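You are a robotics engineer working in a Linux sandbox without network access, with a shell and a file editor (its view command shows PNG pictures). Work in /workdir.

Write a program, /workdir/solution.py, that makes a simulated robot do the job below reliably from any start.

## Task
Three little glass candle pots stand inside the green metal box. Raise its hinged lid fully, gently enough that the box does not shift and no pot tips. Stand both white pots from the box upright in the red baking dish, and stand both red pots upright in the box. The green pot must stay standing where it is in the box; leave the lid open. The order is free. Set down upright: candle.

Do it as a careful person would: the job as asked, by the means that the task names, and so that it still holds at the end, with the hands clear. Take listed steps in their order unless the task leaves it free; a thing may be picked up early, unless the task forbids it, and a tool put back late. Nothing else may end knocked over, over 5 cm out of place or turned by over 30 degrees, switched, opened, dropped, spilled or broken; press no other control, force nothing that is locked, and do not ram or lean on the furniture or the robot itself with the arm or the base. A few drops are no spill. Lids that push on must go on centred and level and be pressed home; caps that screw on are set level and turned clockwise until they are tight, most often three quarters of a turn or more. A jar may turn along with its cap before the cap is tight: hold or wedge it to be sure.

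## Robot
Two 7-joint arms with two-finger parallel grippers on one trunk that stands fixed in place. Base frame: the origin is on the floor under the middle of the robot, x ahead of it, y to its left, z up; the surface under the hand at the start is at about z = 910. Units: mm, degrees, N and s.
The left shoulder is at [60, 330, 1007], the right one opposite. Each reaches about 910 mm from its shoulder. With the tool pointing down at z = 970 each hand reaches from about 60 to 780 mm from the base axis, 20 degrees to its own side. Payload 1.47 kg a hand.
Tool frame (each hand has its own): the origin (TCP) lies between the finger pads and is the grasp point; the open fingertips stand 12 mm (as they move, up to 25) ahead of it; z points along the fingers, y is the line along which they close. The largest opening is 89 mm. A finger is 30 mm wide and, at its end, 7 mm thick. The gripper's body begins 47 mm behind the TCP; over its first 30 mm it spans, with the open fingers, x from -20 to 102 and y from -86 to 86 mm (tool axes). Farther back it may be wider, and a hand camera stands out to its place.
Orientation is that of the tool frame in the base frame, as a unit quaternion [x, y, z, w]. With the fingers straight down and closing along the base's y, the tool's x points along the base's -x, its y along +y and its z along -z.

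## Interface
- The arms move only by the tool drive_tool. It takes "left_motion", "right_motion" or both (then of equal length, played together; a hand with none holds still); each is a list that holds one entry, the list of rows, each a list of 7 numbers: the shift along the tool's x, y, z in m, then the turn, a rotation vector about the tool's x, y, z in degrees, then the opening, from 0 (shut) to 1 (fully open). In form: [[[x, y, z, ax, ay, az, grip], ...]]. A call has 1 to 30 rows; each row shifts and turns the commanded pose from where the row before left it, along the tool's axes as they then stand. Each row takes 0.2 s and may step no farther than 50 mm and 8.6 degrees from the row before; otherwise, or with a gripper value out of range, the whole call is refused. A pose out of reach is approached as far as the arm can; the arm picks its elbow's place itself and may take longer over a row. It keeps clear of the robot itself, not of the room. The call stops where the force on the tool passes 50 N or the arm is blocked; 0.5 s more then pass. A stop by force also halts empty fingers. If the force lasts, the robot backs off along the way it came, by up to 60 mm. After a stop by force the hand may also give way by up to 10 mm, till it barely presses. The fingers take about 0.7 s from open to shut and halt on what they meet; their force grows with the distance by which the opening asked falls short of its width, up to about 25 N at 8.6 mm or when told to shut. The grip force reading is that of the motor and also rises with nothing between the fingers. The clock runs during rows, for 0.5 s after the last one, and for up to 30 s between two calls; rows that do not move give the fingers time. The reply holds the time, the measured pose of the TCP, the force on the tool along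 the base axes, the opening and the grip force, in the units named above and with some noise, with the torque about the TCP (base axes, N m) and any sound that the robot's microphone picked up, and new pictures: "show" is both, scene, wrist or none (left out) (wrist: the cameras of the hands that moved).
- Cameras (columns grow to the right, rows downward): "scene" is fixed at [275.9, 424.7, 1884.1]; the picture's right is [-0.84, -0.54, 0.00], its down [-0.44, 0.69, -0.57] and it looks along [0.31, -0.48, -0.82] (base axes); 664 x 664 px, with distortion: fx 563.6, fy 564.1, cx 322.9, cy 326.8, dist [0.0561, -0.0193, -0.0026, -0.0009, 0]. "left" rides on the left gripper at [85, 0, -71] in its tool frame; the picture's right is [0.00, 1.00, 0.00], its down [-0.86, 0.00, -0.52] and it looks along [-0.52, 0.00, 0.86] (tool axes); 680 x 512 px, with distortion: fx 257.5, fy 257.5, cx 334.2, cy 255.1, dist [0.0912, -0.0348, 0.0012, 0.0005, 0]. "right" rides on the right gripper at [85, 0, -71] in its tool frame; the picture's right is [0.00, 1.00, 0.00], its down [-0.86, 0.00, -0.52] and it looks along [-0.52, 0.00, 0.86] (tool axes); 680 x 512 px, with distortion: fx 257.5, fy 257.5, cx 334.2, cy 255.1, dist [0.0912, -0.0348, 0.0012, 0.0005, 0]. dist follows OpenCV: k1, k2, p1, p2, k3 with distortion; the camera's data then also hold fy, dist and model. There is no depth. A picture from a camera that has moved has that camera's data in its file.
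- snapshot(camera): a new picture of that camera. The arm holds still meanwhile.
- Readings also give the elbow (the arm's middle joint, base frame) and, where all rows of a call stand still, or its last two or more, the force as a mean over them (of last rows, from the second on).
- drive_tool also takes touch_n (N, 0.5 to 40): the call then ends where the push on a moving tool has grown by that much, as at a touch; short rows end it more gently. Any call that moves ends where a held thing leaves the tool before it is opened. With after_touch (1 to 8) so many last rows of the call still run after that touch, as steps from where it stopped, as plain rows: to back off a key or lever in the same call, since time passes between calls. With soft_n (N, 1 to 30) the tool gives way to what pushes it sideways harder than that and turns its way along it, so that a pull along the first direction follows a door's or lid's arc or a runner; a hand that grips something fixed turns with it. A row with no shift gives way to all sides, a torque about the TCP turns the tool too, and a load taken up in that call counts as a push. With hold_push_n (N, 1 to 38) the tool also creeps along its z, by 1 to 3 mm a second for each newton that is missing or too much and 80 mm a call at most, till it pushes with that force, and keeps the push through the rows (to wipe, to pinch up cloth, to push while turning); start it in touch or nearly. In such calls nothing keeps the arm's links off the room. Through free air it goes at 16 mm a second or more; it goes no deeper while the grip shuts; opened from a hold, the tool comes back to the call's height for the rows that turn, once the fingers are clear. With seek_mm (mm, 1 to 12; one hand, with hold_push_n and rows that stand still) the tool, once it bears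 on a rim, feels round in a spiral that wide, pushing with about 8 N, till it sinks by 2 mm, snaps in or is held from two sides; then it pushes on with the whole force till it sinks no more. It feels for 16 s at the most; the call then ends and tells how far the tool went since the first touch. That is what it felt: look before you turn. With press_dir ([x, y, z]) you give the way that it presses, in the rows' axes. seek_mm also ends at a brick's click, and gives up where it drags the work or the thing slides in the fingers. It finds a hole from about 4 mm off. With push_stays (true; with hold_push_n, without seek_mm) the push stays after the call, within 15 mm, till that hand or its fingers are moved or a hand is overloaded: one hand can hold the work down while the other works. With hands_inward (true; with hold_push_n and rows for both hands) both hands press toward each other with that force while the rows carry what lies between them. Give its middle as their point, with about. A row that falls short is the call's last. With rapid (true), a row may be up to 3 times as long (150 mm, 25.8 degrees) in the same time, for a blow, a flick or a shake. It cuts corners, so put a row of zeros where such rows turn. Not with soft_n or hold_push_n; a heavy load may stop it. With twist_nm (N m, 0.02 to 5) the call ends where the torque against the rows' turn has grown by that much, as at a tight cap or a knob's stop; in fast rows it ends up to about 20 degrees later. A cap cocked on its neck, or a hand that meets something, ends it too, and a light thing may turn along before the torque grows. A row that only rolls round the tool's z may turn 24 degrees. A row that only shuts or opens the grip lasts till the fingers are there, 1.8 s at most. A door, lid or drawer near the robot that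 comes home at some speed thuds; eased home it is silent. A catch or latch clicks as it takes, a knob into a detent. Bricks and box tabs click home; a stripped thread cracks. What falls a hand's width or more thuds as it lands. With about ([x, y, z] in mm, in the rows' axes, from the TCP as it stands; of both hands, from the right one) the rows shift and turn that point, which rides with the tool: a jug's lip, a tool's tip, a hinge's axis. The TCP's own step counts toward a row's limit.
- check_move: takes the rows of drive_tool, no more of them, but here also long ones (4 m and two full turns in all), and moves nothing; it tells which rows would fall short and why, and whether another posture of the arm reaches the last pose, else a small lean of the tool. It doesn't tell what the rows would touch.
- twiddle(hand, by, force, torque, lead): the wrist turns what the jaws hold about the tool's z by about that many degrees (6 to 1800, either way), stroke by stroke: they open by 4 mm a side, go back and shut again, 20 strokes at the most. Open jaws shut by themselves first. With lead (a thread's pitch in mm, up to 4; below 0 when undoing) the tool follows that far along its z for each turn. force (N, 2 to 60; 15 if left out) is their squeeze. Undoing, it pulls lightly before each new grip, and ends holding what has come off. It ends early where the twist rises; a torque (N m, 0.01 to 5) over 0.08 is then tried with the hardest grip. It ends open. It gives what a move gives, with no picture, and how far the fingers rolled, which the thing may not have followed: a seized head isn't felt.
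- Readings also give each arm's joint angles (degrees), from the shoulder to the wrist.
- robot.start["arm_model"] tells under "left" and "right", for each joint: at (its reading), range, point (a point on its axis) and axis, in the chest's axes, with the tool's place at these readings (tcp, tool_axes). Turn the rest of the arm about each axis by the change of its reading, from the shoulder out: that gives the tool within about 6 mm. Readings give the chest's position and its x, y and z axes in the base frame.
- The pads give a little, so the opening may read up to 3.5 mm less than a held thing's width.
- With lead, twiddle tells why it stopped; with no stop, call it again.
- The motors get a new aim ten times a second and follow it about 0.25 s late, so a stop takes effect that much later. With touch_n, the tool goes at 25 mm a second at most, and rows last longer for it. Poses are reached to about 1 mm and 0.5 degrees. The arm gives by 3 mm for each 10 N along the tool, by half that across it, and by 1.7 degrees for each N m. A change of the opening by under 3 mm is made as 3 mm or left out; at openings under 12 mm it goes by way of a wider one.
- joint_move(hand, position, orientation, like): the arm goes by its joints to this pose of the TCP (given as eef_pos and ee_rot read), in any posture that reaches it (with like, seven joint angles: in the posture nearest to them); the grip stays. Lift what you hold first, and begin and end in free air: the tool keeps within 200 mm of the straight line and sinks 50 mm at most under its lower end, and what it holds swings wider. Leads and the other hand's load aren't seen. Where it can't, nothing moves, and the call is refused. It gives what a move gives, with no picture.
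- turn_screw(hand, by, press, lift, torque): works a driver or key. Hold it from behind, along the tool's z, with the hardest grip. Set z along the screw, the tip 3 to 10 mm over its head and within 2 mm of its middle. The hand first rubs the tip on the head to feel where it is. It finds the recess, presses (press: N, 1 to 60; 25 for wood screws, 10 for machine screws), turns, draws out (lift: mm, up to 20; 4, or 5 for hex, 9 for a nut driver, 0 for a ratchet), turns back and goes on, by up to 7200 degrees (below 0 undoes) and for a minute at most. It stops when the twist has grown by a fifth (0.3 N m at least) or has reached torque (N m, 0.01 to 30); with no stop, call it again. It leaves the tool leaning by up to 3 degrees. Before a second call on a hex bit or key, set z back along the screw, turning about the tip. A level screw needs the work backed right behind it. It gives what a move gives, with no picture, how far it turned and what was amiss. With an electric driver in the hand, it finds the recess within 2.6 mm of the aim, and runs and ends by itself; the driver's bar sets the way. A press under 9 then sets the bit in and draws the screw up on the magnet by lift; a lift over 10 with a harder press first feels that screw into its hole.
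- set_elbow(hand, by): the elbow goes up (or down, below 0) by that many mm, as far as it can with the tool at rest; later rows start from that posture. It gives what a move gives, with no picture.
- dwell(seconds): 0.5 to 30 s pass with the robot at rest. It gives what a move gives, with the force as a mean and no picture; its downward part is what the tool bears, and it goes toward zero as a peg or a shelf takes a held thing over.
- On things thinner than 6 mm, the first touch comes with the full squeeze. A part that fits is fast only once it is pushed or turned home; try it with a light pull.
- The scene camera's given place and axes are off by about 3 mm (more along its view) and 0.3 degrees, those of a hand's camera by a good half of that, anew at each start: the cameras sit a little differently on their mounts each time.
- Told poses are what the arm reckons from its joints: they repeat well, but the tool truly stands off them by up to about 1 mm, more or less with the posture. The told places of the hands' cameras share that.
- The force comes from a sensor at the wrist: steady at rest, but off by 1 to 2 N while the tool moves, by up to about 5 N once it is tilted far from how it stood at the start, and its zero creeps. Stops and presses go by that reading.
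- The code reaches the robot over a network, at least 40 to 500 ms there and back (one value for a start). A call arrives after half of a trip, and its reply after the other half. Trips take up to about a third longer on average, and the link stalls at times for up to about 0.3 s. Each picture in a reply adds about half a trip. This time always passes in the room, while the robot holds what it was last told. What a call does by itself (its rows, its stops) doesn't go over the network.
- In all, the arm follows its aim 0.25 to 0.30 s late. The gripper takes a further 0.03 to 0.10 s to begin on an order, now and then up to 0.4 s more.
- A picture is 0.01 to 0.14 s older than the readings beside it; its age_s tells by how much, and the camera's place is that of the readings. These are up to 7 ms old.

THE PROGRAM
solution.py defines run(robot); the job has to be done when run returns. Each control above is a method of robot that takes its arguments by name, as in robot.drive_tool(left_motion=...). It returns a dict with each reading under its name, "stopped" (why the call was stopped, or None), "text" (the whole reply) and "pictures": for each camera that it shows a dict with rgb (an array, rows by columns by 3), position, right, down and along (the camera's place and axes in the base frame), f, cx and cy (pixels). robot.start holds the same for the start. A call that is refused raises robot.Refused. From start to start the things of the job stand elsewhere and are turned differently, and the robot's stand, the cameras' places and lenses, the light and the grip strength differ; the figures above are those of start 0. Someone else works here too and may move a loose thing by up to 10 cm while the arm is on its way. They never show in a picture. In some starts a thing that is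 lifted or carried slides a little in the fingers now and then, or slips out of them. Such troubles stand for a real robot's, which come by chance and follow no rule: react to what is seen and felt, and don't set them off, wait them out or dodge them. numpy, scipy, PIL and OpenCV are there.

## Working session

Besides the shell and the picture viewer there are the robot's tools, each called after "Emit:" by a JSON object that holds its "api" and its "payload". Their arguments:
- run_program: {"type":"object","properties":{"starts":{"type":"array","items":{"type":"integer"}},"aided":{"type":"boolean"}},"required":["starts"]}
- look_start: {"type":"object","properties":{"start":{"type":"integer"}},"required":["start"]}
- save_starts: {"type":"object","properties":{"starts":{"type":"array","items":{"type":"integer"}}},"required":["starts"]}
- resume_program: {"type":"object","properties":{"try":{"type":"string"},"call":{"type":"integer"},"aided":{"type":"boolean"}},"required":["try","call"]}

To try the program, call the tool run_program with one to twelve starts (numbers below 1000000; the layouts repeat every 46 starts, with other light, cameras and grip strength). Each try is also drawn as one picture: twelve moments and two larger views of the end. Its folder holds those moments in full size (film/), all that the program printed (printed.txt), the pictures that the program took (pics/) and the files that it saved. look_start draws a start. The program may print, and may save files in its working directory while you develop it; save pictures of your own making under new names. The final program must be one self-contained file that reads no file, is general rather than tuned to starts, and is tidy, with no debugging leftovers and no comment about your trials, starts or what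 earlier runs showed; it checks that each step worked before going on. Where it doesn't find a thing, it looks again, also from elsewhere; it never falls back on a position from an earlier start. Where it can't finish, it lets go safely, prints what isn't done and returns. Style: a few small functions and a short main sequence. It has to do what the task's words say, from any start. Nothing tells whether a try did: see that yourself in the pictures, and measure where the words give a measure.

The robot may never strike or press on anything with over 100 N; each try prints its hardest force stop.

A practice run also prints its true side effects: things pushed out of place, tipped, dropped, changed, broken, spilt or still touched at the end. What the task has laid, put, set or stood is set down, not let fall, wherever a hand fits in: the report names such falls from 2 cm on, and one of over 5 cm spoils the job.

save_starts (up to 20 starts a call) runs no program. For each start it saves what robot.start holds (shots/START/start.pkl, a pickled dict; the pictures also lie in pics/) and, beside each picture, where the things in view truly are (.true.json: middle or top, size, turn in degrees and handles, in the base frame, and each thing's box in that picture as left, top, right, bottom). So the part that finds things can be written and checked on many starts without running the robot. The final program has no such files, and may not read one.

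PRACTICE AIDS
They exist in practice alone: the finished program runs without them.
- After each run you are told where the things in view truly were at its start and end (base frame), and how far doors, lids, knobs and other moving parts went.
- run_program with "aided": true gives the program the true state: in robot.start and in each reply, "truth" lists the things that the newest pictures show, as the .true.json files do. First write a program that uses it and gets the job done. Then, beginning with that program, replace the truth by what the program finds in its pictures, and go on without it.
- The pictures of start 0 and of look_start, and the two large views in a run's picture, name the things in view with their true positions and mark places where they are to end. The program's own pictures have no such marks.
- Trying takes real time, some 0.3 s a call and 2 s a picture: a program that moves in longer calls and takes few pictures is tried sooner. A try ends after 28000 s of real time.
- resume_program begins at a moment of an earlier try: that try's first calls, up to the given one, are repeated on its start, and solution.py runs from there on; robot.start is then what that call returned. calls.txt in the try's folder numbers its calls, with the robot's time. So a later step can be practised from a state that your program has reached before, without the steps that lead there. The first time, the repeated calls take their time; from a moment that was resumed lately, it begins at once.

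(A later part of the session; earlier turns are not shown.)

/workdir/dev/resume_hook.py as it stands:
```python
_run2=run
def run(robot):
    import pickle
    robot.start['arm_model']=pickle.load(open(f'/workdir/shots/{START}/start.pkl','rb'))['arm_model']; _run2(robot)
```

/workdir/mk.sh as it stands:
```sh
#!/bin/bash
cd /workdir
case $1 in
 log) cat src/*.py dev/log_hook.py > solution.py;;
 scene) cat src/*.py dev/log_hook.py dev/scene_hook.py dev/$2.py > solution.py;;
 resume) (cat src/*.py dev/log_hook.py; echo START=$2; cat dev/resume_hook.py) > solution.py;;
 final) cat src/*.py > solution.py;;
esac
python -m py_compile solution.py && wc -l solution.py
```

```bash
cd /workdir && cat src/4_*.py src/5_*.py
```

```text
# ---------------------------------------------------------------- pictures

def hand_parts(gap):
    """What the hand shows of itself to its camera, as convex parts in the tool's frame."""
    half, tip = gap / 2, finger_reach(gap)
    finger = (((half, tip + 1), (half + 9, tip + 1), (half, tip - 40), (half + 17, tip - 40)),
              ((half + 3, tip - 34), (half + 18, tip - 32), (12, -60), (84, -58)))
    parts = [[(x, side * y, z) for x in (-16, 16) for y, z in part] for side in (-1, 1) for part in finger]
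    return [np.array(part) for part in parts + [list(product((-20, 26), (-60, 60), (-60, -47)))]]


class View:
    """The picture that a hand's camera takes now, without its distortion, as maps of colours and edges."""

    def __init__(self, arm, between_fingers=None):
        """between_fingers is a point close by that is looked at, and that the hand is known not to hide."""
        picture = arm.robot.snapshot(camera=arm.name)["pictures"][arm.name]
        self.axes = np.array([picture["right"], picture["down"], picture["along"]], float)
        self.eye, self.shape, self.sighted = np.array(picture["position"], float), picture["rgb"].shape[:2], {}
        self.lens = np.array([[picture["f"], 0, picture["cx"]], [0, picture["fy"], picture["cy"]], [0, 0, 1]])
        lookup = cv2.initUndistortRectifyMap(self.lens, np.array(picture["dist"]), None, self.lens,
                                             self.shape[::-1], cv2.CV_32FC1)
        rgb = cv2.remap(cv2.GaussianBlur(np.float32(picture["rgb"]), (0, 0), 0.6), *lookup, cv2.INTER_LINEAR)
        (place, axes), low = arm.measured(), rgb.min(-1)
        self.clear = cv2.erode(cv2.remap(1 + 0 * low, *lookup, cv2.INTER_NEAREST), np.ones((7, 7)))
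        if between_fingers is None:
            self.clear *= 1 - self.paint([part @ axes.T + place for part in hand_parts(arm.read("finger_gap"))])

        self.rgb = rgb * 200 / np.median(rgb[low > np.percentile(low, 80)], axis=0)
        red, green, blue = np.moveaxis(self.rgb, -1, 0)
        self.low = self.rgb.min(-1)
        self.red = np.clip((red - green - 1.5 * np.maximum(green - blue, 0)) / (red + 25) / 0.5, 0, 1)
        self.green = np.clip((green - np.maximum(red, blue) - 2) / (green + 15) / 0.3, 0, 1)

        blur = 0.8 if between_fingers is None else 250 / np.linalg.norm(self.eye - between_fingers)
        layers = np.log(self.rgb + 15)
        layers = np.dstack([layers, CREAM * cv2.GaussianBlur(layers @ np.float32([0.5, 0.5, -1]), (0, 0), 0.8)])
        down, across = np.gradient(blur * cv2.GaussianBlur(layers, (0, 0), blur), axis=(0, 1))
        slope = (across + 1j * down) ** 2       # at twice its angle, so that a step up and a step down are alike
        slope = slope.sum(-1) / (np.abs(slope).sum(-1) + 0.016 ** 2)
        self.edges = np.float32(np.dstack([slope.real, slope.imag, 1 + 0 * low]) * self.clear[..., None])
        if arm.holds_pot:
            self.clear *= 1 - self.paint([np.vstack([circle(34, 12) + back * UP for back in (-32, 40)]) @ axes.T + place])

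    def project(self, points):
        local = (points - self.eye) @ self.axes.T
        return local @ self.lens[:2].T / np.maximum(local[..., 2:], 1)

    def sample(self, image, points):
        """The image's values where a table of points is seen, 0 outside it."""
        return cv2.remap(np.float32(image), np.float32(self.project(points)), None, cv2.INTER_LINEAR)

    def ahead(self, points):
        """Points that span what lies in front of the camera of the convex part that the given points span."""
        depth = (points - self.eye) @ self.axes[2] - 15
        i, j = np.nonzero((depth[:, None] > 0) & (depth < 0))
        cuts = points[i] + (points[j] - points[i]) * (depth[i] / (depth[i] - depth[j]))[:, None]
        return np.vstack([points[depth >= 0], cuts])

    def paint(self, parts):
        """The share of each pixel that is covered by convex parts, each given by points on it."""
        mask = np.zeros(self.shape, np.uint8)
        for points in filter(len, map(self.ahead, parts)):
            cv2.fillConvexPoly(mask, cv2.convexHull(np.int32(16 * self.project(points))), 255, cv2.LINE_AA, 4)
        return mask * np.float32(1 / 255)


def grid(xs, ys, z):
    return np.stack(np.broadcast_arrays(xs[:, None], ys, z), -1)


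def rounded(half, corner, z):
    arc = circle(corner, 16) @ turn_about(UP, 11.25)
    return arc + np.sign(arc) * (half[X] - corner, half[Y] - corner, 0) + z * UP


def box_parts(x, y, yaw, lid):
    tray = np.vstack([rounded((76.5, 117), 8, COUNTER), rounded((83.5, 124), 8, BOX_RIM)])
    edge = np.vstack([rounded((83.5, 124), 8, 0), rounded((82, 122.5), 9, 22), rounded((78, 118.5), 9, LID_TOP)])
    return [from_frame((x, y, yaw), part) for part in (tray, lid_point(lid, HINGE_X - edge[:, X], edge[:, Z], edge[:, Y]))]


def dish_parts(x, y, yaw):
    parts = rounded(DISH_HALF, 30, DISH_RIM), rounded((150, 34), 3, DISH_RIM), np.vstack(
        [rounded(DISH_HALF, 30, DISH_RIM), rounded((112, 72), 25, COUNTER)])
    return [from_frame((x, y, yaw), part) for part in parts]


def fit_shape(views, maps, parts, guesses, steps, sure=None, stay=0.0):
    """The numbers for which the parts best cover a colour, and the share of them that shows it.

    Only the first sure parts lose by covering something else. Each step from the first guess costs stay pixels."""
    gains = [(2 * image - 1) * view.clear for view, image in zip(views, maps)]
    gains = [(np.maximum(gain, 0), np.maximum(-gain, 0)) for gain in gains]

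    def tally(numbers):
        shape, totals = parts(*numbers), np.zeros(2)
        for view, (good, bad) in zip(views, gains):
            mask = view.paint(shape)
            totals += np.vdot(mask, good), np.vdot(view.paint(shape[:sure]) if sure else mask, bad)
        return totals

    def loss(numbers):
        return tally(numbers) @ (-1, 1) + stay * np.linalg.norm(np.subtract(numbers, guesses[0]) / steps)

    best = np.array(min(guesses, key=loss), float)
    for scale in (1, 0.2):
        simplex = best + scale * np.vstack([0 * best, np.diag(steps)])
        best = minimize(loss, best, method="Nelder-Mead", options=dict(initial_simplex=simplex, xatol=0.3, fatol=np.inf)).x
    good, bad = tally(best)
    return best, good / (good + bad + 300)


def find_wall(views):
    """The back wall's x, from the counter's front edge, where the dark floor ends."""
    x = np.arange(220.0, 620.0, 2.0)
    strips = [view.sample(view.low * view.clear, grid(x, view.eye[Y] + np.arange(-350, 350, 5), COUNTER)) for view in views]
    level = np.percentile(np.hstack(strips), 80, axis=1)
    return x[np.cumsum(level - 0.55 * np.median(level[x > 520])).argmin()] + COUNTER_DEPTH


def find_box(views):
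    guesses = list(product(range(450, 850, 60), range(-300, 350, 60), [0], (0, LID_OPEN)))
    return fit_shape(views, [view.green for view in views], box_parts, guesses, (30, 30, 8, 5))


def find_dish(views):
    guesses = list(product(range(400, 850, 60), range(-460, 460, 60), (0, 60, 120)))
    return fit_shape(views, [view.red for view in views], dish_parts, guesses, (30, 30, 25), sure=2)


def pot_mantle(view, feet, axes):
    """For arrays of pots: points on the mantle as a function of the height and of the angle from the camera's side,
    the angle up to which the camera sees the mantle, and the camera's height along the axis."""
    level = np.sum((view.eye - feet) * axes, -1, keepdims=True)
    front = view.eye - feet - level * axes
    away = np.linalg.norm(front, axis=-1, keepdims=True)
    front, side = front / away, np.cross(axes, front / away)

    def radius(height):
        return POT_FOOT + (POT_TOP - POT_FOOT) * height / POT_HEIGHT

    def points(height, angle, inset=0.0):
        height, angle = (part[..., None] for part in np.broadcast_arrays(height, angle))
        return (feet[:, None] + height * axes[:, None]
                + (radius(height) - inset) * (np.cos(angle) * front[:, None] + np.sin(angle) * side[:, None]))

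    return points, np.arccos(np.clip(radius(level) / away, -1, 1)), level


def edge_match(view, lines):
    """For arrays of lines: how much of their length in the picture runs along edges, and how much of it counts."""
    pixels = np.float32(view.project(lines))
    piece = np.diff(pixels, axis=1) @ np.complex64([1, 1j]) + 1e-6
    edge = cv2.remap(view.edges, (pixels[:, 1:] + pixels[:, :-1]) / 2, None, cv2.INTER_LINEAR)
    along = -(edge[..., :2] @ np.complex64([1, -1j]) * piece ** 2).real / np.abs(piece)
    return np.stack([along, np.abs(piece) * (0.4 + 0.6 * edge[..., 2])]).sum(-1)


def outline_match(view, feet, axes):
    """How well a view's edges follow the outlines of pots, for arrays of them: 1 at best, about 0 by chance."""
    points, seen, level = pot_mantle(view, feet, axes)
    arc, heights = np.linspace(-1, 1, 25), np.linspace(0, POT_HEIGHT, 7)
    top = arc * np.where(level > POT_HEIGHT, np.pi, seen)
    rim, wax = (edge_match(view, points(POT_HEIGHT, top, inset)) for inset in (0, POT_TOP - POT_WAX))
    wax = np.where(level[:, 0] > POT_HEIGHT, wax, rim)
    total = np.where(rim[0] > wax[0], rim + 0.25 * wax, wax + 0.25 * rim)
    total += 0.4 * edge_match(view, points(0.0, arc[::2] * np.where(level < 0, np.pi, seen)))
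    for side in (-1, 1):
        total += 0.7 * (seen[:, 0] > 0) * edge_match(view, points(heights, side * seen))
    return total[0] / total[1]


def colour_of(view, world, foot, axis):
    """The colour of the pot with this outline, or None if what is seen there does not look like a pot."""
    points, seen, level = pot_mantle(view, foot[None], axis[None])

    def shade(angle, *bands):
        arcs = [points(height, np.linspace(-1, 1, 24) * angle, inset) for height, inset in bands]
        return np.median(view.sample(view.rgb, np.hstack(arcs))[0], 0) + 3

    glass = shade(0.7 * seen, (30, 0), (42, 0))
    if axis[Z] < 0.9:
        return "red" if glass[0] > 2 * glass[1] else "white" if glass.min() > max(60, glass.max() / 2) else None
    wax = shade(np.pi, (POT_HEIGHT, 8), (POT_HEIGHT, 15))
    red, green, _ = shade(np.pi, (POT_HEIGHT, 1.4)) / wax
    if wax.min() < max(15, 0.65 * wax.max()):
        return None
    if red < min(0.65, green - 0.04):
        return "green"
    if world.place_of(foot) == "dish":
        return "white" if green > 0.7 else "red"
    return "red" if red > green + 0.07 or glass[0] > 1.35 * glass[1] else "white"


def sight_pots(view, world, low, high, lying, count, headings=range(0, 360, 15)):
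    """(match, pot) for the best few outlines of pots that have their middles between the corners low and high."""
    def match(numbers):
        return np.concatenate([outline_match(view, *pots_at(world, part, lying))
                               for part in np.array_split(numbers, len(numbers) // 5000 + 1)])

    step = np.clip(np.linalg.norm(view.eye - [*np.add(low, high) / 2, COUNTER]) / 110, 1.5, 4 + lying)
    spots = grid(*(np.arange(a, b + step, step) for a, b in zip(low, high)), 0.0)
    spots = spots[view.sample(view.clear, spots + (COUNTER + 45) * UP) > 0]
    numbers = np.vstack([spots + heading * UP for heading in (headings if lying else [0])])
    nudges = np.array(list(product((-1, 0, 1), (-1, 0, 1), (-2, 0, 2) if lying else [0])))
    scores, found = match(numbers) if len(numbers) else np.zeros(1), []
    while len(found) < count and scores.max() > 0.3:
        best = numbers[scores.argmax()]
        scores[np.linalg.norm((numbers - best)[:, :2], axis=1) < 25] = 0
        for size in (2, 2, 1, 1, 0.5, 0.5):
            best = (best + size * nudges)[match(best + size * nudges).argmax()]
        (foot,), (axis,) = pots_at(world, best[None], lying)
        found.append((match(best[None])[0], Pot(colour_of(view, world, foot, axis), foot, axis)))
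    return found


# ---------------------------------------------------------------- looking

def add_pots(views, world, lying):
    """Add to the world those of its missing pots that the views, taken together, show standing or lying."""
    def evidence(pot):
        return sum(max(match - CHANCE[lying], 0) for _, match, other in sightings
                   if np.linalg.norm(other.middle - pot.middle) < 9 and other.axis @ pot.axis > 0.9)

    corners = (world.wall - COUNTER_DEPTH, -560), (world.wall - POT_FOOT, 600)
    for view in views:
        if lying not in view.sighted:
            view.sighted[lying] = sight_pots(view, world, *corners, lying, 12)
    sightings = [(view, match, pot) for view in views for match, pot in view.sighted[lying]]
    ranked = [(min(evidence(pot), 0.5) + match - np.linalg.norm(view.eye - pot.foot) / 1500, pot)
              for view, match, pot in sightings if evidence(pot) > 0.22]
    for _, pot in sorted(ranked, key=lambda entry: -entry[0]):
        if pot.colour in world.unseen and all(np.linalg.norm(pot.middle - other.middle) > 40 for other in world.pots):
            world.unseen.remove(pot.colour)
            world.pots.append(pot)


def make_out(views, held):
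    """The world with its standing pots as the views show it, or None without the box or the dish."""
    (box, box_share), (dish, dish_share) = find_box(views), find_dish(views)
    if min(box_share, dish_share) < 0.7:
        return None
    lid = 0.0 if box[3] < 10 else LID_OPEN if box[3] > 92 else box[3]
    world = World(box[:3], lid, dish, [], find_wall(views[:2]), ["red", "red"] + ["white", "white", "green"] * (lid > 0))
    for colour in held:
        world.unseen.remove(colour)
    add_pots(views, world, lying=False)
    return world


def survey(arms, known=()):
    """What is where, as seen from the posts, and from the lookouts too for as long as something is missing.

    Of the pots known before, it keeps only which ones were set down with care."""
    views, held = [View(arm) for arm in arms], [arm.colour for arm in arms if arm.holds_pot]
    world = make_out(views, held)
    for lookout, arm in product(LOOKOUTS, arms):
        if (world is None or world.unseen) and not arm.holds_pot:
            arm.drive(arm.mirrored(lookout), rest=2)
            views.append(View(arm))
            arm.drive(arm.post, rest=2)
            world = make_out(views, held)
    if world is None:
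        raise Setback("the box or the dish is nowhere to be seen")
    if world.unseen:
        add_pots(views, world, lying=True)
    for pot in world.pots:
        pot.set_down = any(old.set_down and np.linalg.norm(old.foot - pot.foot) < 20 for old in known)
    return world


def look_at_place(arm, world, place, point):
    """Correct where the box or the dish stands by a look from close by. Tells how far that shifts a point of it."""
    view, before = View(arm), getattr(world, place)
    if place == "box":
        after, share = fit_shape([view], [view.green], partial(box_parts, lid=world.lid), [before], (10, 10, 4), stay=1000)
    else:
        after, share = fit_shape([view], [view.red], dish_parts, [before], (10, 10, 4), sure=2, stay=1000)
    shift = from_frame(after, to_frame(before, point)) - point
    if share < 0.6 or np.linalg.norm(shift) > 12:
        raise Setback(f"the {place} is not where it was")
    setattr(world, place, after)
    return shift


def look_at_pot(arm, world, pot, reach):
    """The pot as it is seen from close by, within reach of where it was, or as it was if another pot hides it."""
    view, corners = View(arm, pot.middle), (pot.middle[:2] - reach, pot.middle[:2] + reach)
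    for match, seen in sight_pots(view, world, *corners, not pot.upright, 1, [heading_of(pot.axis)]):
        if match > 0.6:
            return replace(seen, colour=pot.colour)
    if any(off_pot(np.linspace(view.eye, pot.middle), other).min() < 16 for other in world.pots):
        return pot
    raise Setback(f"the {pot.colour} pot is not where it was")
```

```bash
cd /workdir && cat src/6_*.py; ls; ls tries 2>/dev/null | tail -15
```

```text
# ---------------------------------------------------------------- the steps

def go_home(arm, world):
    """Back to the post, and into the posture that the plans start from."""
    if np.allclose(arm.pose, arm.post):
        return
    way = route(arm, world, arm.joints, arm.pose, arm.post, arm.load if arm.holds_pot else None)
    if way is None or arm.drive(*way[0], rest=2):
        arm.drive(moved(arm.pose, (-30, 0, 70)), step=10, touch_n=10)
    if not np.allclose(arm.pose, arm.post) or np.abs(arm.joints - arm.post_joints()).max() > 15:
        arm.take_post()


def shove_dish(arm, world, keys):
    travel(arm, world, keys[0])
    try:
        arm.move(keys[1], step=6, touch_n=6, rest=2)
        arm.move(keys[2], step=3, touch_n=25)
    finally:
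        arm.back_out(keys)


def feel_front(arm, box):
    """Creep ahead until the inner finger meets the box's front wall, then ease off it."""
    free, ahead = arm.read("ft_force"), turn_about(UP, box[2])[:, X]
    for _ in range(12):
        arm.move(moved(arm.pose, ahead), rest=2)
        if (free - arm.read("ft_force")) @ ahead > 1.1:
            touched = arm.measured()[0] @ ahead
            arm.move(moved(arm.pose, -1.7 * ahead), rest=2)
            return touched
    raise Setback("the finger did not find the front of the box")


def press_sides(arms, box, free, push):
    """Step both hands toward that push on the box's side walls. Tells the weaker one's push."""
    def pushes():
        return (free - [arm.read("ft_force") for arm in arms]) @ axes

    axes = turn_about(UP, box[2])
    steps = 0.35 * ([(0, -arm.side * push, -push / 8) for arm in arms] - pushes())
    move_both(arms, [moved(arm.pose, axes @ np.clip(step, -3, 3)) for arm, step in zip(arms, steps)])
    return min(-arm.side * force[Y] for arm, force in zip(arms, pushes()))


def undo_catch(arms, box, pry):
    """Hold the box down between both hands, as the catch would lift it whole, and ease the lip up.

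    Tells where the box stands, going by the touches."""
    lifter, (ahead, across, _) = arms[0], turn_about(UP, box[2]).T
    front = feel_front(lifter, box)
    free = np.array([arm.read("ft_force") for arm in arms])
    if not any(press_sides(arms, box, free, 2.6) > 1.1 for _ in range(16)):
        raise Setback("the fingers did not find the sides of the box")
    touching = [arm.pose for arm in arms]
    box = box + ahead * (front - pry[0][:3] @ ahead) + across * ((lifter.measured()[0] - pry[0][:3]) @ across)
    try:
        for push in (6, 10, 14, 18, 22, 22):
            press_sides(arms, box, free, push)
        for before, after in zip(pry, pry[1:]):
            move_both(arms, [lifter.pose + after - before, arms[1].pose], rows=8)
    finally:
        move_both(arms, [touching[0] + pry[-1] - pry[0], touching[1]], rows=8)
    return box


def bears_lid(arm, keys, **options):
    """Move through the keys; tells whether the lid's weight came onto the finger."""
    arm.move(*keys, rest=2, **options)
    return 0.4 < arm.free[Z] - arm.read("ft_force")[Z] < 4.2


def raise_lid(prier, world, pry_setting, hold_setting, lift_setting):
    """One hand undoes the catch and props the lid while the other holds the box, and then swings the lid up."""
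    lifter = prier.other
    travel(prier, world, np.array([world.box[X] - 85, world.box[Y], 1090, 0, 31, 0, WIDE]))
    prier.move(prier.pose, rest=2)
    look_at_place(prier, world, "box", from_frame(world.box, BOX_RIM * UP))
    come, pry, _ = prier_path(world.box, prier, *pry_setting)
    ways = {lifter: holder_path(world.box, lifter, *hold_setting), prier: come}
    travel(prier, world, come[0])
    travel(lifter, world, ways[lifter][0])
    try:
        for arm in (prier, lifter):
            arm.home_in(ways[arm][0])
            arm.reach_in(ways[arm])
        world.box = undo_catch([prier, lifter], world.box, pry)
        come, pry, prop = prier_path(world.box, prier, *pry_setting)
        ways[prier] = come + pry + prop
        lifter.back_out(ways[lifter])
        if not bears_lid(prier, prop, step=4):
            raise Setback("the catch did not come undone")
        come, swing, leave = lifter_path(world.box, lifter, *lift_setting)
        travel(lifter, replace(world, lid=LID_PROPPED), come[0])
        ways[lifter] = come + swing
        lifter.home_in(come[0])
        lifter.reach_in(come)
        if not bears_lid(lifter, swing[:2], step=4):
            raise Setback("the second hand did not take the lid over")
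        lifter.move(*swing[2:], step=7, rest=2)
    except Setback:
        for arm, way in ways.items():
            arm.back_out(way, step=5)
        raise
    world.lid = LID_OPEN
    lifter.move(leave[0], step=4, rest=4)
    lifter.move(leave[1], step=15)


def rise(arm, descent):
    """Go back up a way down: with the pot if the fingers hold it, else with the fingers open."""
    for _ in range(2):
        gap = GRIP_SHUT if arm.holds_pot else arm.grip.opening
        if gap != arm.pose[GAP]:
            arm.drive(moved(arm.pose, gap=gap), step=6, rest=2)
        if not arm.back_out(moved(descent, gap=gap)):
            return


def close_on(arm, world, pot, grip, descent):
    """Come down on a pot and grip it, correcting the descent by a look from each pose on the way."""
    world.pots.remove(pot)
    arm.colour, arm.grip, arm.source = pot.colour, grip, (world, descent)
    for stage in range(2):
        arm.move(descent[stage], step=6, touch_n=5, rest=2)
        before, pot = pot, look_at_pot(arm, world, pot, 10)
        descent[:, :3] += pot.middle - before.middle
        descent[:, HEADING] += np.degrees(np.arcsin(np.cross(before.axis, pot.axis)[Z]))
        arm.aim = arm.measured()
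        arm.move(descent[stage], rest=1)
    arm.move(descent[2], step=6, touch_n=5, rest=2)
    look_at_pot(arm, world, pot, 2)
    arm.load = load_of(pot, arm.pose)
    arm.move(moved(arm.pose, gap=GRIP_SHUT), step=6, rest=3)
    if not arm.holds_pot:
        raise Setback(f"the fingers did not close on the {pot.colour} pot")


def draw_out(arm, world, pot, grip, descent, shift):
    """Take a pot in a tight spot by its rim, and stand it a little way off without lifting it far."""
    travel(arm, world, descent[0])
    try:
        close_on(arm, world, pot, grip, descent)
        start = arm.pose
        arm.drive(moved(start, 3 * UP), moved(start, shift + 3 * UP), moved(start, shift), step=3, touch_n=6)
        descent[:, :2] += arm.pose[:2] - start[:2]
        arm.move(moved(arm.pose, gap=grip.opening), step=6, rest=2)
    finally:
        rise(arm, descent)


def way_down(arm, world, wished):
    """The place and the descent to the best free spot for the held pot, in the wished target if that can be."""
    laying = arm.grip in LAYING_GRIPS
    for target in [wished, *ASIDE, *GOAL.values(), *LAID["white"], *LAID["red"]]:
        spots = free_spots(world, target) if bool(target[2:]) == laying else []
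        for _, descent in rank_descents(arm, world, spots, arm.grip, arm.load)[:10] if spots else ():
            descent = moved(descent, gap=GRIP_SHUT)
            if route(arm, world, arm.joints, arm.pose, descent[0], arm.load):
                return target[0], descent
    raise Setback(f"no free spot for the {arm.colour} pot")


def lower(arm, descent):
    """Take the held pot down the last part of a descent until it rests, and let go."""
    touched = arm.drive(descent[1], moved(descent[2], -25 * UP), step=2, touch_n=3)
    if not (arm.holds_pot and touched):
        raise Setback(f"the {arm.colour} pot did not come to rest")
    arm.move(moved(arm.pose, gap=arm.grip.opening), step=6, rest=2)


def set_down(arm, world, target):
    """Carry the held pot over a free spot, look at that again on the way down, and leave the pot there."""
    place, descent = way_down(arm, world, target)
    travel(arm, world, descent[0], arm.load)
    try:
        for stage in range(2):
            arm.move(descent[stage], step=6, touch_n=5, rest=2)
            if place != "counter":
                descent = moved(descent, look_at_place(arm, world, place, descent[2, :3]))
        lower(arm, descent)
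        world.pots.append(Pot(arm.colour, np.r_[arm.pose[:2], FLOOR[place]], set_down=True))
    finally:
        rise(arm, descent)


def put_back(arm, world, descent):
    """Leave the held pot where it was taken from."""
    descent = moved(descent, gap=GRIP_SHUT)
    travel(arm, world, descent[0], arm.load)
    try:
        lower(arm, descent)
    finally:
        rise(arm, descent)
    go_home(arm, world)


def carry(arm, world, pot, grip, descent, target):
    travel(arm, world, descent[0])
    try:
        close_on(arm, world, pot, grip, descent)
    finally:
        rise(arm, descent)
    if not arm.holds_pot:
        raise Setback(f"the {pot.colour} pot slipped out of the fingers")
    set_down(arm, world, target)


# ---------------------------------------------------------------- the job

def due(world):
    return [pot for pot in world.pots if pot.colour in GOAL
            and not (pot.upright and pot.set_down and world.place_of(pot.foot) == GOAL[pot.colour][0])]


def hinders_lid(arms, world, pot):
    def cost(pots):
        return plan_lid(arms, replace(world, pots=pots))[0]

    return (off_lid(to_frame(world.box, pot_points(pot)), LID_OPEN).min() < 20
            or any(cost(others + [pot]) > cost(others) + 4 for others in ([], world.without(pot).pots)))


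def is_handy(arms, world, pot):
    """Whether a pot leaves room to raise the lid, and can be taken straight to its goal once there is room."""
    if world.lid < LID_OPEN and hinders_lid(arms, world, pot):
        return False
    later = replace(world, lid=LID_OPEN).without(*due(world))
    return plan_carry(arms, later, pot) is not None


def plan_aside(arms, world, pot):
    """The arguments of carry to stand a pot where it is handy, or else to lay it where it can be stood up, or None."""
    rest = world.without(pot)
    for plan in carries(arms, world, pot, ASIDE + LAID[pot.colour] * (not pot.upright)):
        spot = replace(free_spots(rest, plan[-1])[0][1], colour=pot.colour)
        if is_handy(arms, rest, spot) if spot.upright else any(carries(arms, rest, spot, ASIDE)):
            return plan
    return None


def next_step(arms, world, taken):
    """The function and the arguments of the step to take now, after the steps taken. Without one, no arguments."""
    for arm in arms:
        if arm.holds_pot:
            return set_down, (arm, world, GOAL[arm.colour])
    shut, bare = world.lid == 0, replace(world, pots=[])
    if shut and np.isinf(plan_lid(arms, bare)[0]):
        return shove_dish, plan_shove(arms, bare) if taken.count(shove_dish) < 2 else None
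    choices = [(carry, plan_carry)] * (not shut) + [(carry, plan_aside), (draw_out, plan_draw)]
    handy = cache(partial(is_handy, arms, world))
    colours = np.roll(("white", "red"), world.misses // 4)
    for colour, leeway, (step, planner) in product(colours, (0, 1.9, 4), choices):
        for pot in sorted((pot for pot in due(world) if pot.colour == colour), key=lambda pot: -pot.foot[X]):
            plan = (planner is plan_carry or not handy(pot)) and planner(arms, replace(world, leeway=leeway), pot)
            if plan:
                return step, plan
    cost, plan = plan_lid(arms, world) if shut else (np.inf, None)
    return raise_lid, plan if np.isfinite(cost) else None


def left_to_do(arms, world):
    return (["the lid is not fully open"] * (world.lid < LID_OPEN)
            + [f"a {pot.colour} pot does not stand in the {GOAL[pot.colour][0]}" for pot in due(world)]
            + [f"a {colour} pot is nowhere to be seen" for colour in world.unseen]
            + [f"a {arm.colour} pot could not be set down" for arm in arms if arm.holds_pot])


def work(arms):
    """Take the steps that are due. Tells what is left."""
    world, taken = survey(arms), []
    while left_to_do(arms, world) and len(taken) < ROUNDS:
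        step, arguments = next_step(arms, world, taken)
        if arguments is None:
            break
        taken.append(step)
        try:
            step(*arguments)
            misses = 0
        except Setback as setback:
            print(setback)
            misses = world.misses + 1
        arm, world = arguments[:2]
        go_home(arm.other, world)
        go_home(arm, world)
        world = replace(survey(arms, world.pots), misses=misses)
    return left_to_do(arms, world)


def run(robot):
    readings = dict(robot.start)
    arms = [Arm(robot, name, readings) for name in SIDE]
    arms[0].other, arms[1].other = arms[1], arms[0]
    try:
        for arm in arms:
            arm.take_post()
        left = work(arms)
    except Setback as setback:
        left = [str(setback)]
    for arm in arms:
        if arm.holds_pot:
            with suppress(Setback):
                put_back(arm, *arm.source)
    print("Not done: " + "; ".join(left) if left else "Done.")
__pycache__
dev
lay.py
mk.sh
pics
runs
shots
solution.py
src
start0
```

```bash
cd /workdir && ls runs | tail -14; d=$(ls -d runs/048_start934*); ls $d; sed -n 88,104p $d/calls.txt | cut -c1-260; grep -n -B8 -A6 "#95 " $d/printed.txt | cut -c1-260
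```

```text
047_start478
047_start480
048_start927
048_start931
048_start933
048_start934
048_start935
048_start936
048_start937
048_start939
048_start941
048_start944
048_start950
048_start955
calls.txt
film
film.png
log.txt
look001.pkl
look002.pkl
look003.pkl
look004.pkl
look005.pkl
look006.pkl
look007.pkl
look008.pkl
look009.pkl
look010.pkl
look011.pkl
look012.pkl
look013.pkl
look014.pkl
look015.pkl
look016.pkl
look017.pkl
look018.pkl
look019.pkl
look020.pkl
look021.pkl
look022.pkl
look023.pkl
look024.pkl
look025.pkl
look026.pkl
look027.pkl
look028.pkl
look029.pkl
look030.pkl
look031.pkl
look032.pkl
look033.pkl
look034.pkl
look035.pkl
look036.pkl
look037.pkl
pics
printed.txt
solution.py
88 267.8 s drive_tool
89 269.4 s drive_tool
90 269.9 s snapshot
91 271.8 s drive_tool
92 275.0 s drive_tool
93 275.5 s snapshot
94 277.2 s drive_tool
95 279.9 s drive_tool
96 283.0 s drive_tool
97 287.9 s drive_tool
98 288.5 s snapshot
99 289.3 s snapshot
100 303.3 s drive_tool
101 304.9 s drive_tool
102 305.5 s snapshot
103 307.2 s drive_tool
104 310.4 s drive_tool
```

```bash
cd /workdir && d=runs/048_start934; grep -n -B14 -A30 "#95 " $d/log.txt | cut -c1-240
```

```text
78-#81 240s carry/set_down/lower r [ 733.9 -254.4  965.1] F[0.3, -0.5, 0.2] g60.3/0 q[ 40  28 -39  99  31  32 -20]    
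79-#82 243s carry/set_down/rise/back_out r [ 734.4 -253.4 1055.3] F[0.6, -0.4, 0.0] g60.3/0 q[ 42  23 -43  90  23  44 -14]    
80-#83 247s go_home r [ 440.  -379.4 1220.3] F[0.5, -0.4, -0.1] g88.9/0 q[ 35 -58 -31 132 -21  54  -7]    
81-#84 249s go_home/take_post r [ 440.  -379.9 1220.1] F[0.4, -0.6, -0.2] g88.9/0 q[ 14 -50 -21 133   2  51 -24]    
82-#85 251s go_home/take_post r [ 440.  -379.9 1220. ] F[0.5, -0.5, -0.1] g88.9/0 q[ 14 -50 -21 133   2  51 -24]    
83-WORLD box [748.8  49.5  -0.1] lid 105.0 dish [ 692.4 -271.1   23.5] wall 966.0 [('white', [733.5, -255.0, 915.0], ''), ('red', [604.0, 125.0, 910.0], ''), ('red', [812.0, 391.0, 910.0], ''), ('white', [722.0, 113.0, 914.0], ''), ('green'
84-STEP carry right white[722. 113. 914.] (40, 5, 0.0) [14. 40.] dish 10s
85-#88 268s carry/travel r [ 722.7  112.7 1054.6] F[0.5, -0.4, 0.3] g60.1/0 q[ 30  44  13  56 -33  47  38]    
86-#89 269s carry/close_on r [ 722.6  112.6 1054.4] F[0.4, -0.5, 0.1] g60.1/0 q[ 30  44  13  56 -33  47  38]    
87-SEEN [(0.98, 'white', array([-3.1, -1.6]), 1.0)]
88-#91 272s carry/close_on r [ 719.4  111.2 1054. ] F[0.3, -0.4, 0.2] g60.1/0 q[ 30  42  13  58 -33  46  39]    
89-#92 275s carry/close_on r [ 719.5  111.5 1009.9] F[0.4, -0.5, 0.1] g60.1/0 q[ 30  43  11  64 -35  40  42]    
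90-SEEN [(0.97, 'white', array([-0.5, -1. ]), 1.0)]
91-#94 277s carry/close_on r [ 718.5  110.3 1010.2] F[0.3, -0.7, 0.1] g60.1/0 q[ 29  42  12  65 -34  39  42]    
92:#95 280s carry/close_on r [718.3 110.4 981.5] F[0.1, -0.6, 1.2] g60.1/0 q[ 30  44  10  68 -36  36  44] stopped in row 8 (right hand): the force on the tool changed by as muc   
93-#96 283s carry/rise/back_out r [ 718.9  109.9 1053.3] F[0.3, -0.5, 0.0] g60.1/0 q[ 30  42  12  59 -32  45  38]    
94-the right hand's move ended early: stopped in row 8 (right hand): the force on the tool changed by as much as was asked; the commanded pose now lies on the row's line, as far along as the tool got
95-#97 288s go_home r [ 440.4 -380.7 1217.7] F[0.2, -0.6, 0.0] g86.8/0 q[ 12 -49 -20 133   4  51 -26]    
96-WORLD box [748.9  49.7   0. ] lid 105.0 dish [ 691.9 -270.9   23.5] wall 966.0 [('white', [733.5, -255.0, 915.0], ''), ('red', [604.0, 124.5, 910.0], ''), ('red', [812.0, 391.0, 910.0], ''), ('white', [722.5, 113.0, 914.0], ''), ('green'
97-STEP carry left white[722. 113. 914.] (40, 5, 0.0) [-48.  40.] dish 8s
98-#100 303s carry/travel l [ 723.9  112.7 1056.1] F[-0.8, 0.3, 0.0] g60.1/0 q[ 38  24 -31  88  50  47 -63]    
99-#101 305s carry/close_on l [ 723.7  113.1 1056.1] F[-0.8, 0.2, -0.1] g60.1/0 q[ 38  24 -31  88  50  47 -63]    
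100-SEEN [(0.97, 'white', array([-0.7, -2.2]), 1.0)]
101-#103 307s carry/close_on l [ 721.5  110.3 1054.6] F[-0.3, 0.6, -0.1] g60.1/0 q[ 38  24 -31  88  50  46 -63]    
102-#104 310s carry/close_on l [ 721.7  110.2 1010.8] F[-0.3, 0.3, -0.3] g60.1/0 q[ 37  25 -28  92  54  42 -68]    
103-SEEN [(0.98, 'white', array([-0.4,  0.5]), 1.0)]
104-#106 313s carry/close_on l [ 721.7  111.4 1009.8] F[-0.3, 0.3, -0.5] g60.1/0 q[ 37  25 -28  92  54  42 -68]    
105-#107 316s carry/close_on l [721.3 111.4 963.9] F[-0.2, 0.5, -0.3] g60.1/0 q[ 37  28 -28  95  60  39 -74]    
106-SEEN [(0.95, 'white', array([0. , 0.5]), 1.0)]
107-#109 320s carry/close_on l [721.3 111.5 964.1] F[-0.2, 0.5, -0.2] g49.1/27 q[ 37  28 -28  95  60  39 -74]    
108-#110 323s carry/rise/back_out l [ 721.6  111.4 1053.9] F[-0.4, 0.2, -1.6] g49.1/26 q[ 38  24 -30  88  50  47 -63]    
109-#111 328s carry/set_down/travel l [ 579.2  -57.3 1160.4] F[-0.1, 0.5, -1.6] g49.1/26 q[ 52   6 -19  95  16  41 -21]    
110-#112 333s carry/set_down/travel l [ 640.2 -268.9 1053.8] F[-0.5, 0.2, -2.0] g49.1/26 q[ 51  57 -16  34  17  50  -5]    
111-#113 334s carry/set_down l [ 640.1 -268.9 1054.3] F[-0.7, 0.1, -1.5] g49.1/26 q[ 51  57 -16  34  17  50  -5]    
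112-#115 338s carry/set_down l [ 642.3 -267.8 1010.4] F[-0.4, 0.1, -1.6] g49.1/27 q[ 53  55 -15  46  17  41  -7]    
113-#117 344s carry/set_down/lower l [ 642.4 -267.4  974.7] F[-0.8, 0.2, -1.8] g49.1/27 q[ 53  55 -14  52  18  35  -8]    
114-#118 347s carry/set_down/lower l [ 642.2 -268.   965.2] F[-0.2, 0.3, -0.4] g49.1/27 q[ 54  55 -17  53  21  34 -10] stopped in row 8 (left hand): the force on the tool changed by as much   
115-#119 349s carry/set_down/lower l [ 642.1 -268.   964.9] F[-0.2, 0.6, -0.9] g59.5/0 q[ 54  55 -17  53  21  34 -10]    
116-#120 352s carry/set_down/rise/back_out l [ 646.  -267.8 1054.7] F[-0.5, 0.3, -0.5] g59.5/0 q[ 50  62 -17  26  18  53  -5]    
117-#121 358s go_home l [ 441.4  380.7 1220. ] F[-0.2, 0.4, -0.7] g88.9/0 q[ 45 -62 -34 131 -31  58   1]    
118-#122 360s go_home/take_post l [ 439.9  380.  1219.6] F[-0.5, 0.5, -0.5] g88.9/0 q[ 14 -50 -21 132   2  51 -24]    
119-#123 362s go_home/take_post l [ 439.9  379.8 1220.1] F[-0.4, 0.5, -0.5] g88.9/0 q[ 15 -50 -21 133   2  50 -24]    
120-WORLD box [749.4  49.3   0.3] lid 105.0 dish [ 692.1 -271.    23.4] wall 966.0 [('white', [639.0, -268.0, 915.0], ''), ('white', [733.5, -255.0, 915.0], ''), ('red', [603.0, 123.0, 910.0], ''), ('green', [749.5, 50.5, 914.0], ''), ('red
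121-STEP carry left red[812. 390. 910.] (22, 5, 0.0) [ 5. 22.] box 6s
122-#126 374s carry/travel l [ 767.9  390.5 1051.7] F[-0.3, 0.5, -0.6] g59.5/0 q[ 10  33 -23  68  15  59  -8]    
```

```bash
cd /workdir && ./mk.sh final && cp solution.py dev/solution_final1.py && grep -n -i -E "truth|open\(|pickle|print\(|debug|todo|start [0-9]|trial" solution.py; python -m pyflakes solution.py 2>/dev/null; awk 'length>125' solution.py | wc -l
```

```text
1277 solution.py
1254:            print(setback)
1277:    print("Not done: " + "; ".join(left) if left else "Done.")
2
```

Emit:
{"api": "run_program", "payload": {"starts": [40,41,42,43,44,45], "aided": false}}

```text
start 40: the program ran to its end; ended at 440 s after 172 calls; force stops 0; side effects: none; picture: runs/049_start40/film.png
truly, at the start (base frame, mm): cash box lid middle [548.0, 180.0, 986.0], turned to -0.0 degrees (shut 0.0, open 105.0); dish top [506.0, -197.0, 915.0], turned 120.0 degrees; votive candle middle [811.0, 430.0, 937.0], turned -142.0 degrees; votive candle middle [547.0, 354.0, 937.0], turned -31.0 degrees; baking dish middle [506.0, -197.0, 939.0], turned 120.0 degrees
truly, at the end (base frame, mm): cash box lid middle [681.0, 179.0, 1044.0], turned to 105.0 degrees (shut 0.0, open 105.0); votive candle middle [525.0, -236.0, 942.0], turned -43.0 degrees; dish top [506.0, -197.0, 915.0], turned 120.0 degrees; votive candle middle [484.0, -160.0, 942.0], turned -43.0 degrees; votive candle middle [552.0, 255.0, 941.0], turned 154.0 degrees; cash box top [551.0, 180.0, 914.0], turned -90.0 degrees; votive candle middle [550.0, 106.0, 941.0], turned -38.0 degrees; votive candle middle [551.0, 180.0, 941.0], turned 0.0 degrees; baking dish middle [506.0, -197.0, 939.0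], turned 120.0 degrees; cash box middle [551.0, 180.0, 936.0], turned -90.0 degrees; kettle lid middle [657.0, 715.0, 1061.0], turned -160.0 degrees; sponge middle [735.0, -540.0, 925.0]
truly, parts that move: cash box lid turns from 0 (shut) to 105 (open) degrees: -0 at the start, -0 to 105 on the way, 105 at the end; pull-out bread board slides from 0 (shut) to 300 (open) mm: 0 at the start, 0 to 0 on the way, 0 at the end; utensil drawer slides from 0 (shut) to 390 (open) mm: 0 at the start, 0 to 0 on the way, 0 at the end; blind vane two turns from 0 (shut) to 70 (open) degrees: 0 at the start, 0 to 0 on the way, 0 at the end; blind vane three turns from 0 (shut) to 70 (open) degrees: 0 at the start, 0 to 0 on the way, 0 at the end; blind vane one turns from 0 (shut) to 70 (open) degrees: 0 at the start, 0 to 0 on the way, 0 at the end; blind vane four turns from 0 (shut) to 70 (open) degrees: 0 at the start, 0 to 0 on the way, 0 at the end
the left hand's move ended early: stopped in row 6 (left hand): the held thing left the tool; the commanded pose is now the measured one
Done.

start 41: the program ran to its end; ended at 409 s after 158 calls; force stops 0; side effects: none; picture: runs/049_start41/film.png
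truly, at the start (base frame, mm): cash box lid middle [548.0, 97.0, 986.0], turned to -0.0 degrees (shut 0.0, open 105.0); dish top [494.0, -251.0, 915.0], turned -102.0 degrees; votive candle middle [357.0, 363.0, 937.0], turned 55.0 degrees; votive candle middle [477.0, 291.0, 937.0], turned -26.0 degrees; cash box middle [550.0, 97.0, 936.0], turned -90.0 degrees; baking dish middle [494.0, -251.0, 939.0], turned -102.0 degrees; pepper shaker middle [740.0, -173.0, 948.0], turned 0.0 degrees
truly, at the end (base frame, mm): cash box lid middle [681.0, 96.0, 1044.0], turned to 105.0 degrees (shut 0.0, open 105.0); votive candle middle [503.0, -209.0, 942.0], turned -49.0 degrees; dish top [494.0, -251.0, 915.0], turned -102.0 degrees; votive candle middle [485.0, -292.0, 942.0], turned -61.0 degrees; votive candle middle [552.0, 170.0, 941.0], turned -20.0 degrees; cash box top [551.0, 97.0, 914.0], turned -90.0 degrees; votive candle middle [551.0, 21.0, 941.0], turned -93.0 degrees; votive candle middle [551.0, 97.0, 941.0], turned 0.0 degrees; baking dish middle [494.0, -251.0, 939.0], turned -102.0 degrees; cash box middle [551.0, 97.0, 936.0], turned -90.0 degrees; kettle lid middle [657.0, 715.0, 1061.0], turned -160.0 degrees; sponge middle [735.0, -540.0, 925.0]
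truly, parts that move: cash box lid turns from 0 (shut) to 105 (open) degrees: -0 at the start, -0 to 105 on the way, 105 at the end; pull-out bread board slides from 0 (shut) to 300 (open) mm: 0 at the start, 0 to 0 on the way, 0 at the end; utensil drawer slides from 0 (shut) to 390 (open) mm: 0 at the start, 0 to 0 on the way, 0 at the end
Done.

start 42: the program ran to its end; ended at 483 s after 176 calls; force stops 0; side effects: none; picture: runs/049_start42/film.png
truly, at the start (base frame, mm): cash box lid middle [467.0, 0.0, 986.0], turned to -0.0 degrees (shut 0.0, open 105.0); dish top [363.0, -297.0, 915.0], turned -89.0 degrees; votive candle middle [474.0, 354.0, 937.0], turned 141.0 degrees; votive candle middle [448.0, 237.0, 937.0], turned 132.0 degrees; baking dish middle [363.0, -297.0, 939.0], turned -89.0 degrees; cash box middle [469.0, 0.0, 936.0], turned -90.0 degrees
truly, at the end (base frame, mm): cash box lid middle [601.0, 1.0, 1044.0], turned to 105.0 degrees (shut 0.0, open 105.0); votive candle middle [366.0, -340.0, 942.0], turned -66.0 degrees; dish top [363.0, -297.0, 915.0], turned -89.0 degrees; votive candle middle [362.0, -251.0, 942.0], turned 12.0 degrees; votive candle middle [471.0, -76.0, 941.0], turned 73.0 degrees; cash box top [471.0, 1.0, 914.0], turned -90.0 degrees; votive candle middle [471.0, 73.0, 941.0], turned 151.0 degrees; votive candle middle [471.0, 1.0, 941.0], turned 0.0 degrees; baking dish middle [363.0, -297.0, 939.0], turned -89.0 degrees; pepper shaker middle [659.0, -270.0, 948.0], turned 0.0 degrees; stove kettle middle [670.0, 670.0, 1038.0], turned -160.0 degrees
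truly, parts that move: cash box lid turns from 0 (shut) to 105 (open) degrees: -0 at the start, -0 to 105 on the way, 105 at the end
Done.

start 43: the program ran to its end; ended at 372 s after 153 calls; force stops 0; side effects: none; picture: runs/049_start43/film.png
truly, at the start (base frame, mm): cash box lid middle [548.0, -55.0, 986.0], turned to -0.0 degrees (shut 0.0, open 105.0); dish top [510.0, -357.0, 915.0], turned 1.0 degrees; votive candle middle [743.0, 189.0, 937.0], turned -62.0 degrees; votive candle middle [595.0, 297.0, 937.0], turned 86.0 degrees; cash box middle [550.0, -55.0, 936.0], turned -90.0 degrees
truly, at the end (base frame, mm): cash box lid middle [682.0, -54.0, 1044.0], turned to 105.0 degrees (shut 0.0, open 105.0); votive candle middle [553.0, -357.0, 942.0], turned -67.0 degrees; dish top [510.0, -357.0, 915.0], turned 1.0 degrees; votive candle middle [464.0, -359.0, 942.0], turned -66.0 degrees; votive candle middle [553.0, -129.0, 941.0], turned -124.0 degrees; cash box top [552.0, -55.0, 914.0], turned -90.0 degrees; votive candle middle [551.0, 20.0, 941.0], turned 27.0 degrees; votive candle middle [552.0, -55.0, 941.0], turned 0.0 degrees; baking dish middle [510.0, -357.0, 939.0], turned 1.0 degrees; kettle lid middle [657.0, 665.0, 1061.0], turned -160.0 degrees; pepper shaker middle [740.0, -325.0, 948.0], turned 0.0 degrees; stove kettle middle [670.0, 670.0, 1038.0], turned -160.0 degrees
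truly, parts that move: cash box lid turns from 0 (shut) to 105 (open) degrees: -0 at the start, -0 to 105 on the way, 105 at the end; pull-out bread board slides from 0 (shut) to 300 (open) mm: 0 at the start, 0 to 0 on the way, 0 at the end; utensil drawer slides from 0 (shut) to 390 (open) mm: 0 at the start, 0 to 0 on the way, 0 at the end; blind vane seven turns from 0 (shut) to 70 (open) degrees: 0 at the start, 0 to 0 on the way, 0 at the end; blind vane six turns from 0 (shut) to 70 (open) degrees: 0 at the start, 0 to 0 on the way, 0 at the end; blind vane eight turns from 0 (shut) to 70 (open) degrees: 0 at the start, 0 to 0 on the way, 0 at the end; blind vane five turns from 0 (shut) to 70 (open) degrees: 0 at the start, 0 to 0 on the way, 0 at the end
Done.

start 44: the program ran to its end; ended at 393 s after 157 calls; force stops 0; side effects: none; picture: runs/049_start44/film.png
truly, at the start (base frame, mm): cash box lid middle [648.0, -12.0, 986.0], turned to -0.0 degrees (shut 0.0, open 105.0); dish top [600.0, -282.0, 915.0], turned 0.0 degrees; votive candle middle [679.0, 320.0, 937.0], turned 123.0 degrees; votive candle middle [660.0, 234.0, 937.0], turned 32.0 degrees
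truly, at the end (base frame, mm): cash box lid middle [782.0, -11.0, 1044.0], turned to 105.0 degrees (shut 0.0, open 105.0); votive candle middle [643.0, -283.0, 942.0], turned -69.0 degrees; dish top [600.0, -282.0, 915.0], turned 0.0 degrees; votive candle middle [557.0, -282.0, 942.0], turned -67.0 degrees; votive candle middle [654.0, 62.0, 941.0], turned 40.0 degrees; cash box top [652.0, -12.0, 914.0], turned -90.0 degrees; votive candle middle [655.0, -88.0, 941.0], turned -34.0 degrees; votive candle middle [652.0, -12.0, 941.0], turned 0.0 degrees; baking dish middle [600.0, -282.0, 939.0], turned 0.0 degrees
truly, parts that move: cash box lid turns from 0 (shut) to 105 (open) degrees: -0 at the start, -0 to 105 on the way, 105 at the end
Done.

start 45: the program ran to its end; ended at 506 s after 174 calls; force stops 0; side effects: none; picture: runs/049_start45/film.png
truly, at the start (base frame, mm): cash box lid middle [598.0, -53.0, 986.0], turned to -0.0 degrees (shut 0.0, open 105.0); dish top [528.0, -332.0, 915.0], turned 15.0 degrees; votive candle middle [392.0, 309.0, 937.0], turned -8.0 degrees; votive candle middle [442.0, -28.0, 937.0], turned -154.0 degrees
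truly, at the end (base frame, mm): cash box lid middle [731.0, -54.0, 1044.0], turned to 105.0 degrees (shut 0.0, open 105.0); votive candle middle [567.0, -319.0, 942.0], turned -60.0 degrees; dish top [528.0, -332.0, 915.0], turned 15.0 degrees; votive candle middle [487.0, -341.0, 942.0], turned -63.0 degrees; votive candle middle [604.0, -129.0, 941.0], turned -86.0 degrees; cash box top [601.0, -53.0, 914.0], turned -90.0 degrees; votive candle middle [604.0, 20.0, 941.0], turned 179.0 degrees; votive candle middle [601.0, -53.0, 941.0], turned 0.0 degrees; baking dish middle [528.0, -332.0, 939.0], turned 15.0 degrees; kettle lid middle [707.0, 665.0, 1061.0], turned -160.0 degrees; pepper shaker middle [790.0, -323.0, 948.0], turned 0.0 degrees
truly, parts that move: cash box lid turns from 0 (shut) to 105 (open) degrees: -0 at the start, -0 to 105 on the way, 105 at the end; blind vane four turns from 0 (shut) to 70 (open) degrees: 0 at the start, 0 to 0 on the way, 0 at the end; blind vane five turns from 0 (shut) to 70 (open) degrees: 0 at the start, 0 to 0 on the way, 0 at the end; blind vane three turns from 0 (shut) to 70 (open) degrees: 0 at the start, 0 to 0 on the way, 0 at the end; blind vane six turns from 0 (shut) to 70 (open) degrees: 0 at the start, 0 to 0 on the way, 0 at the end
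Done.
```

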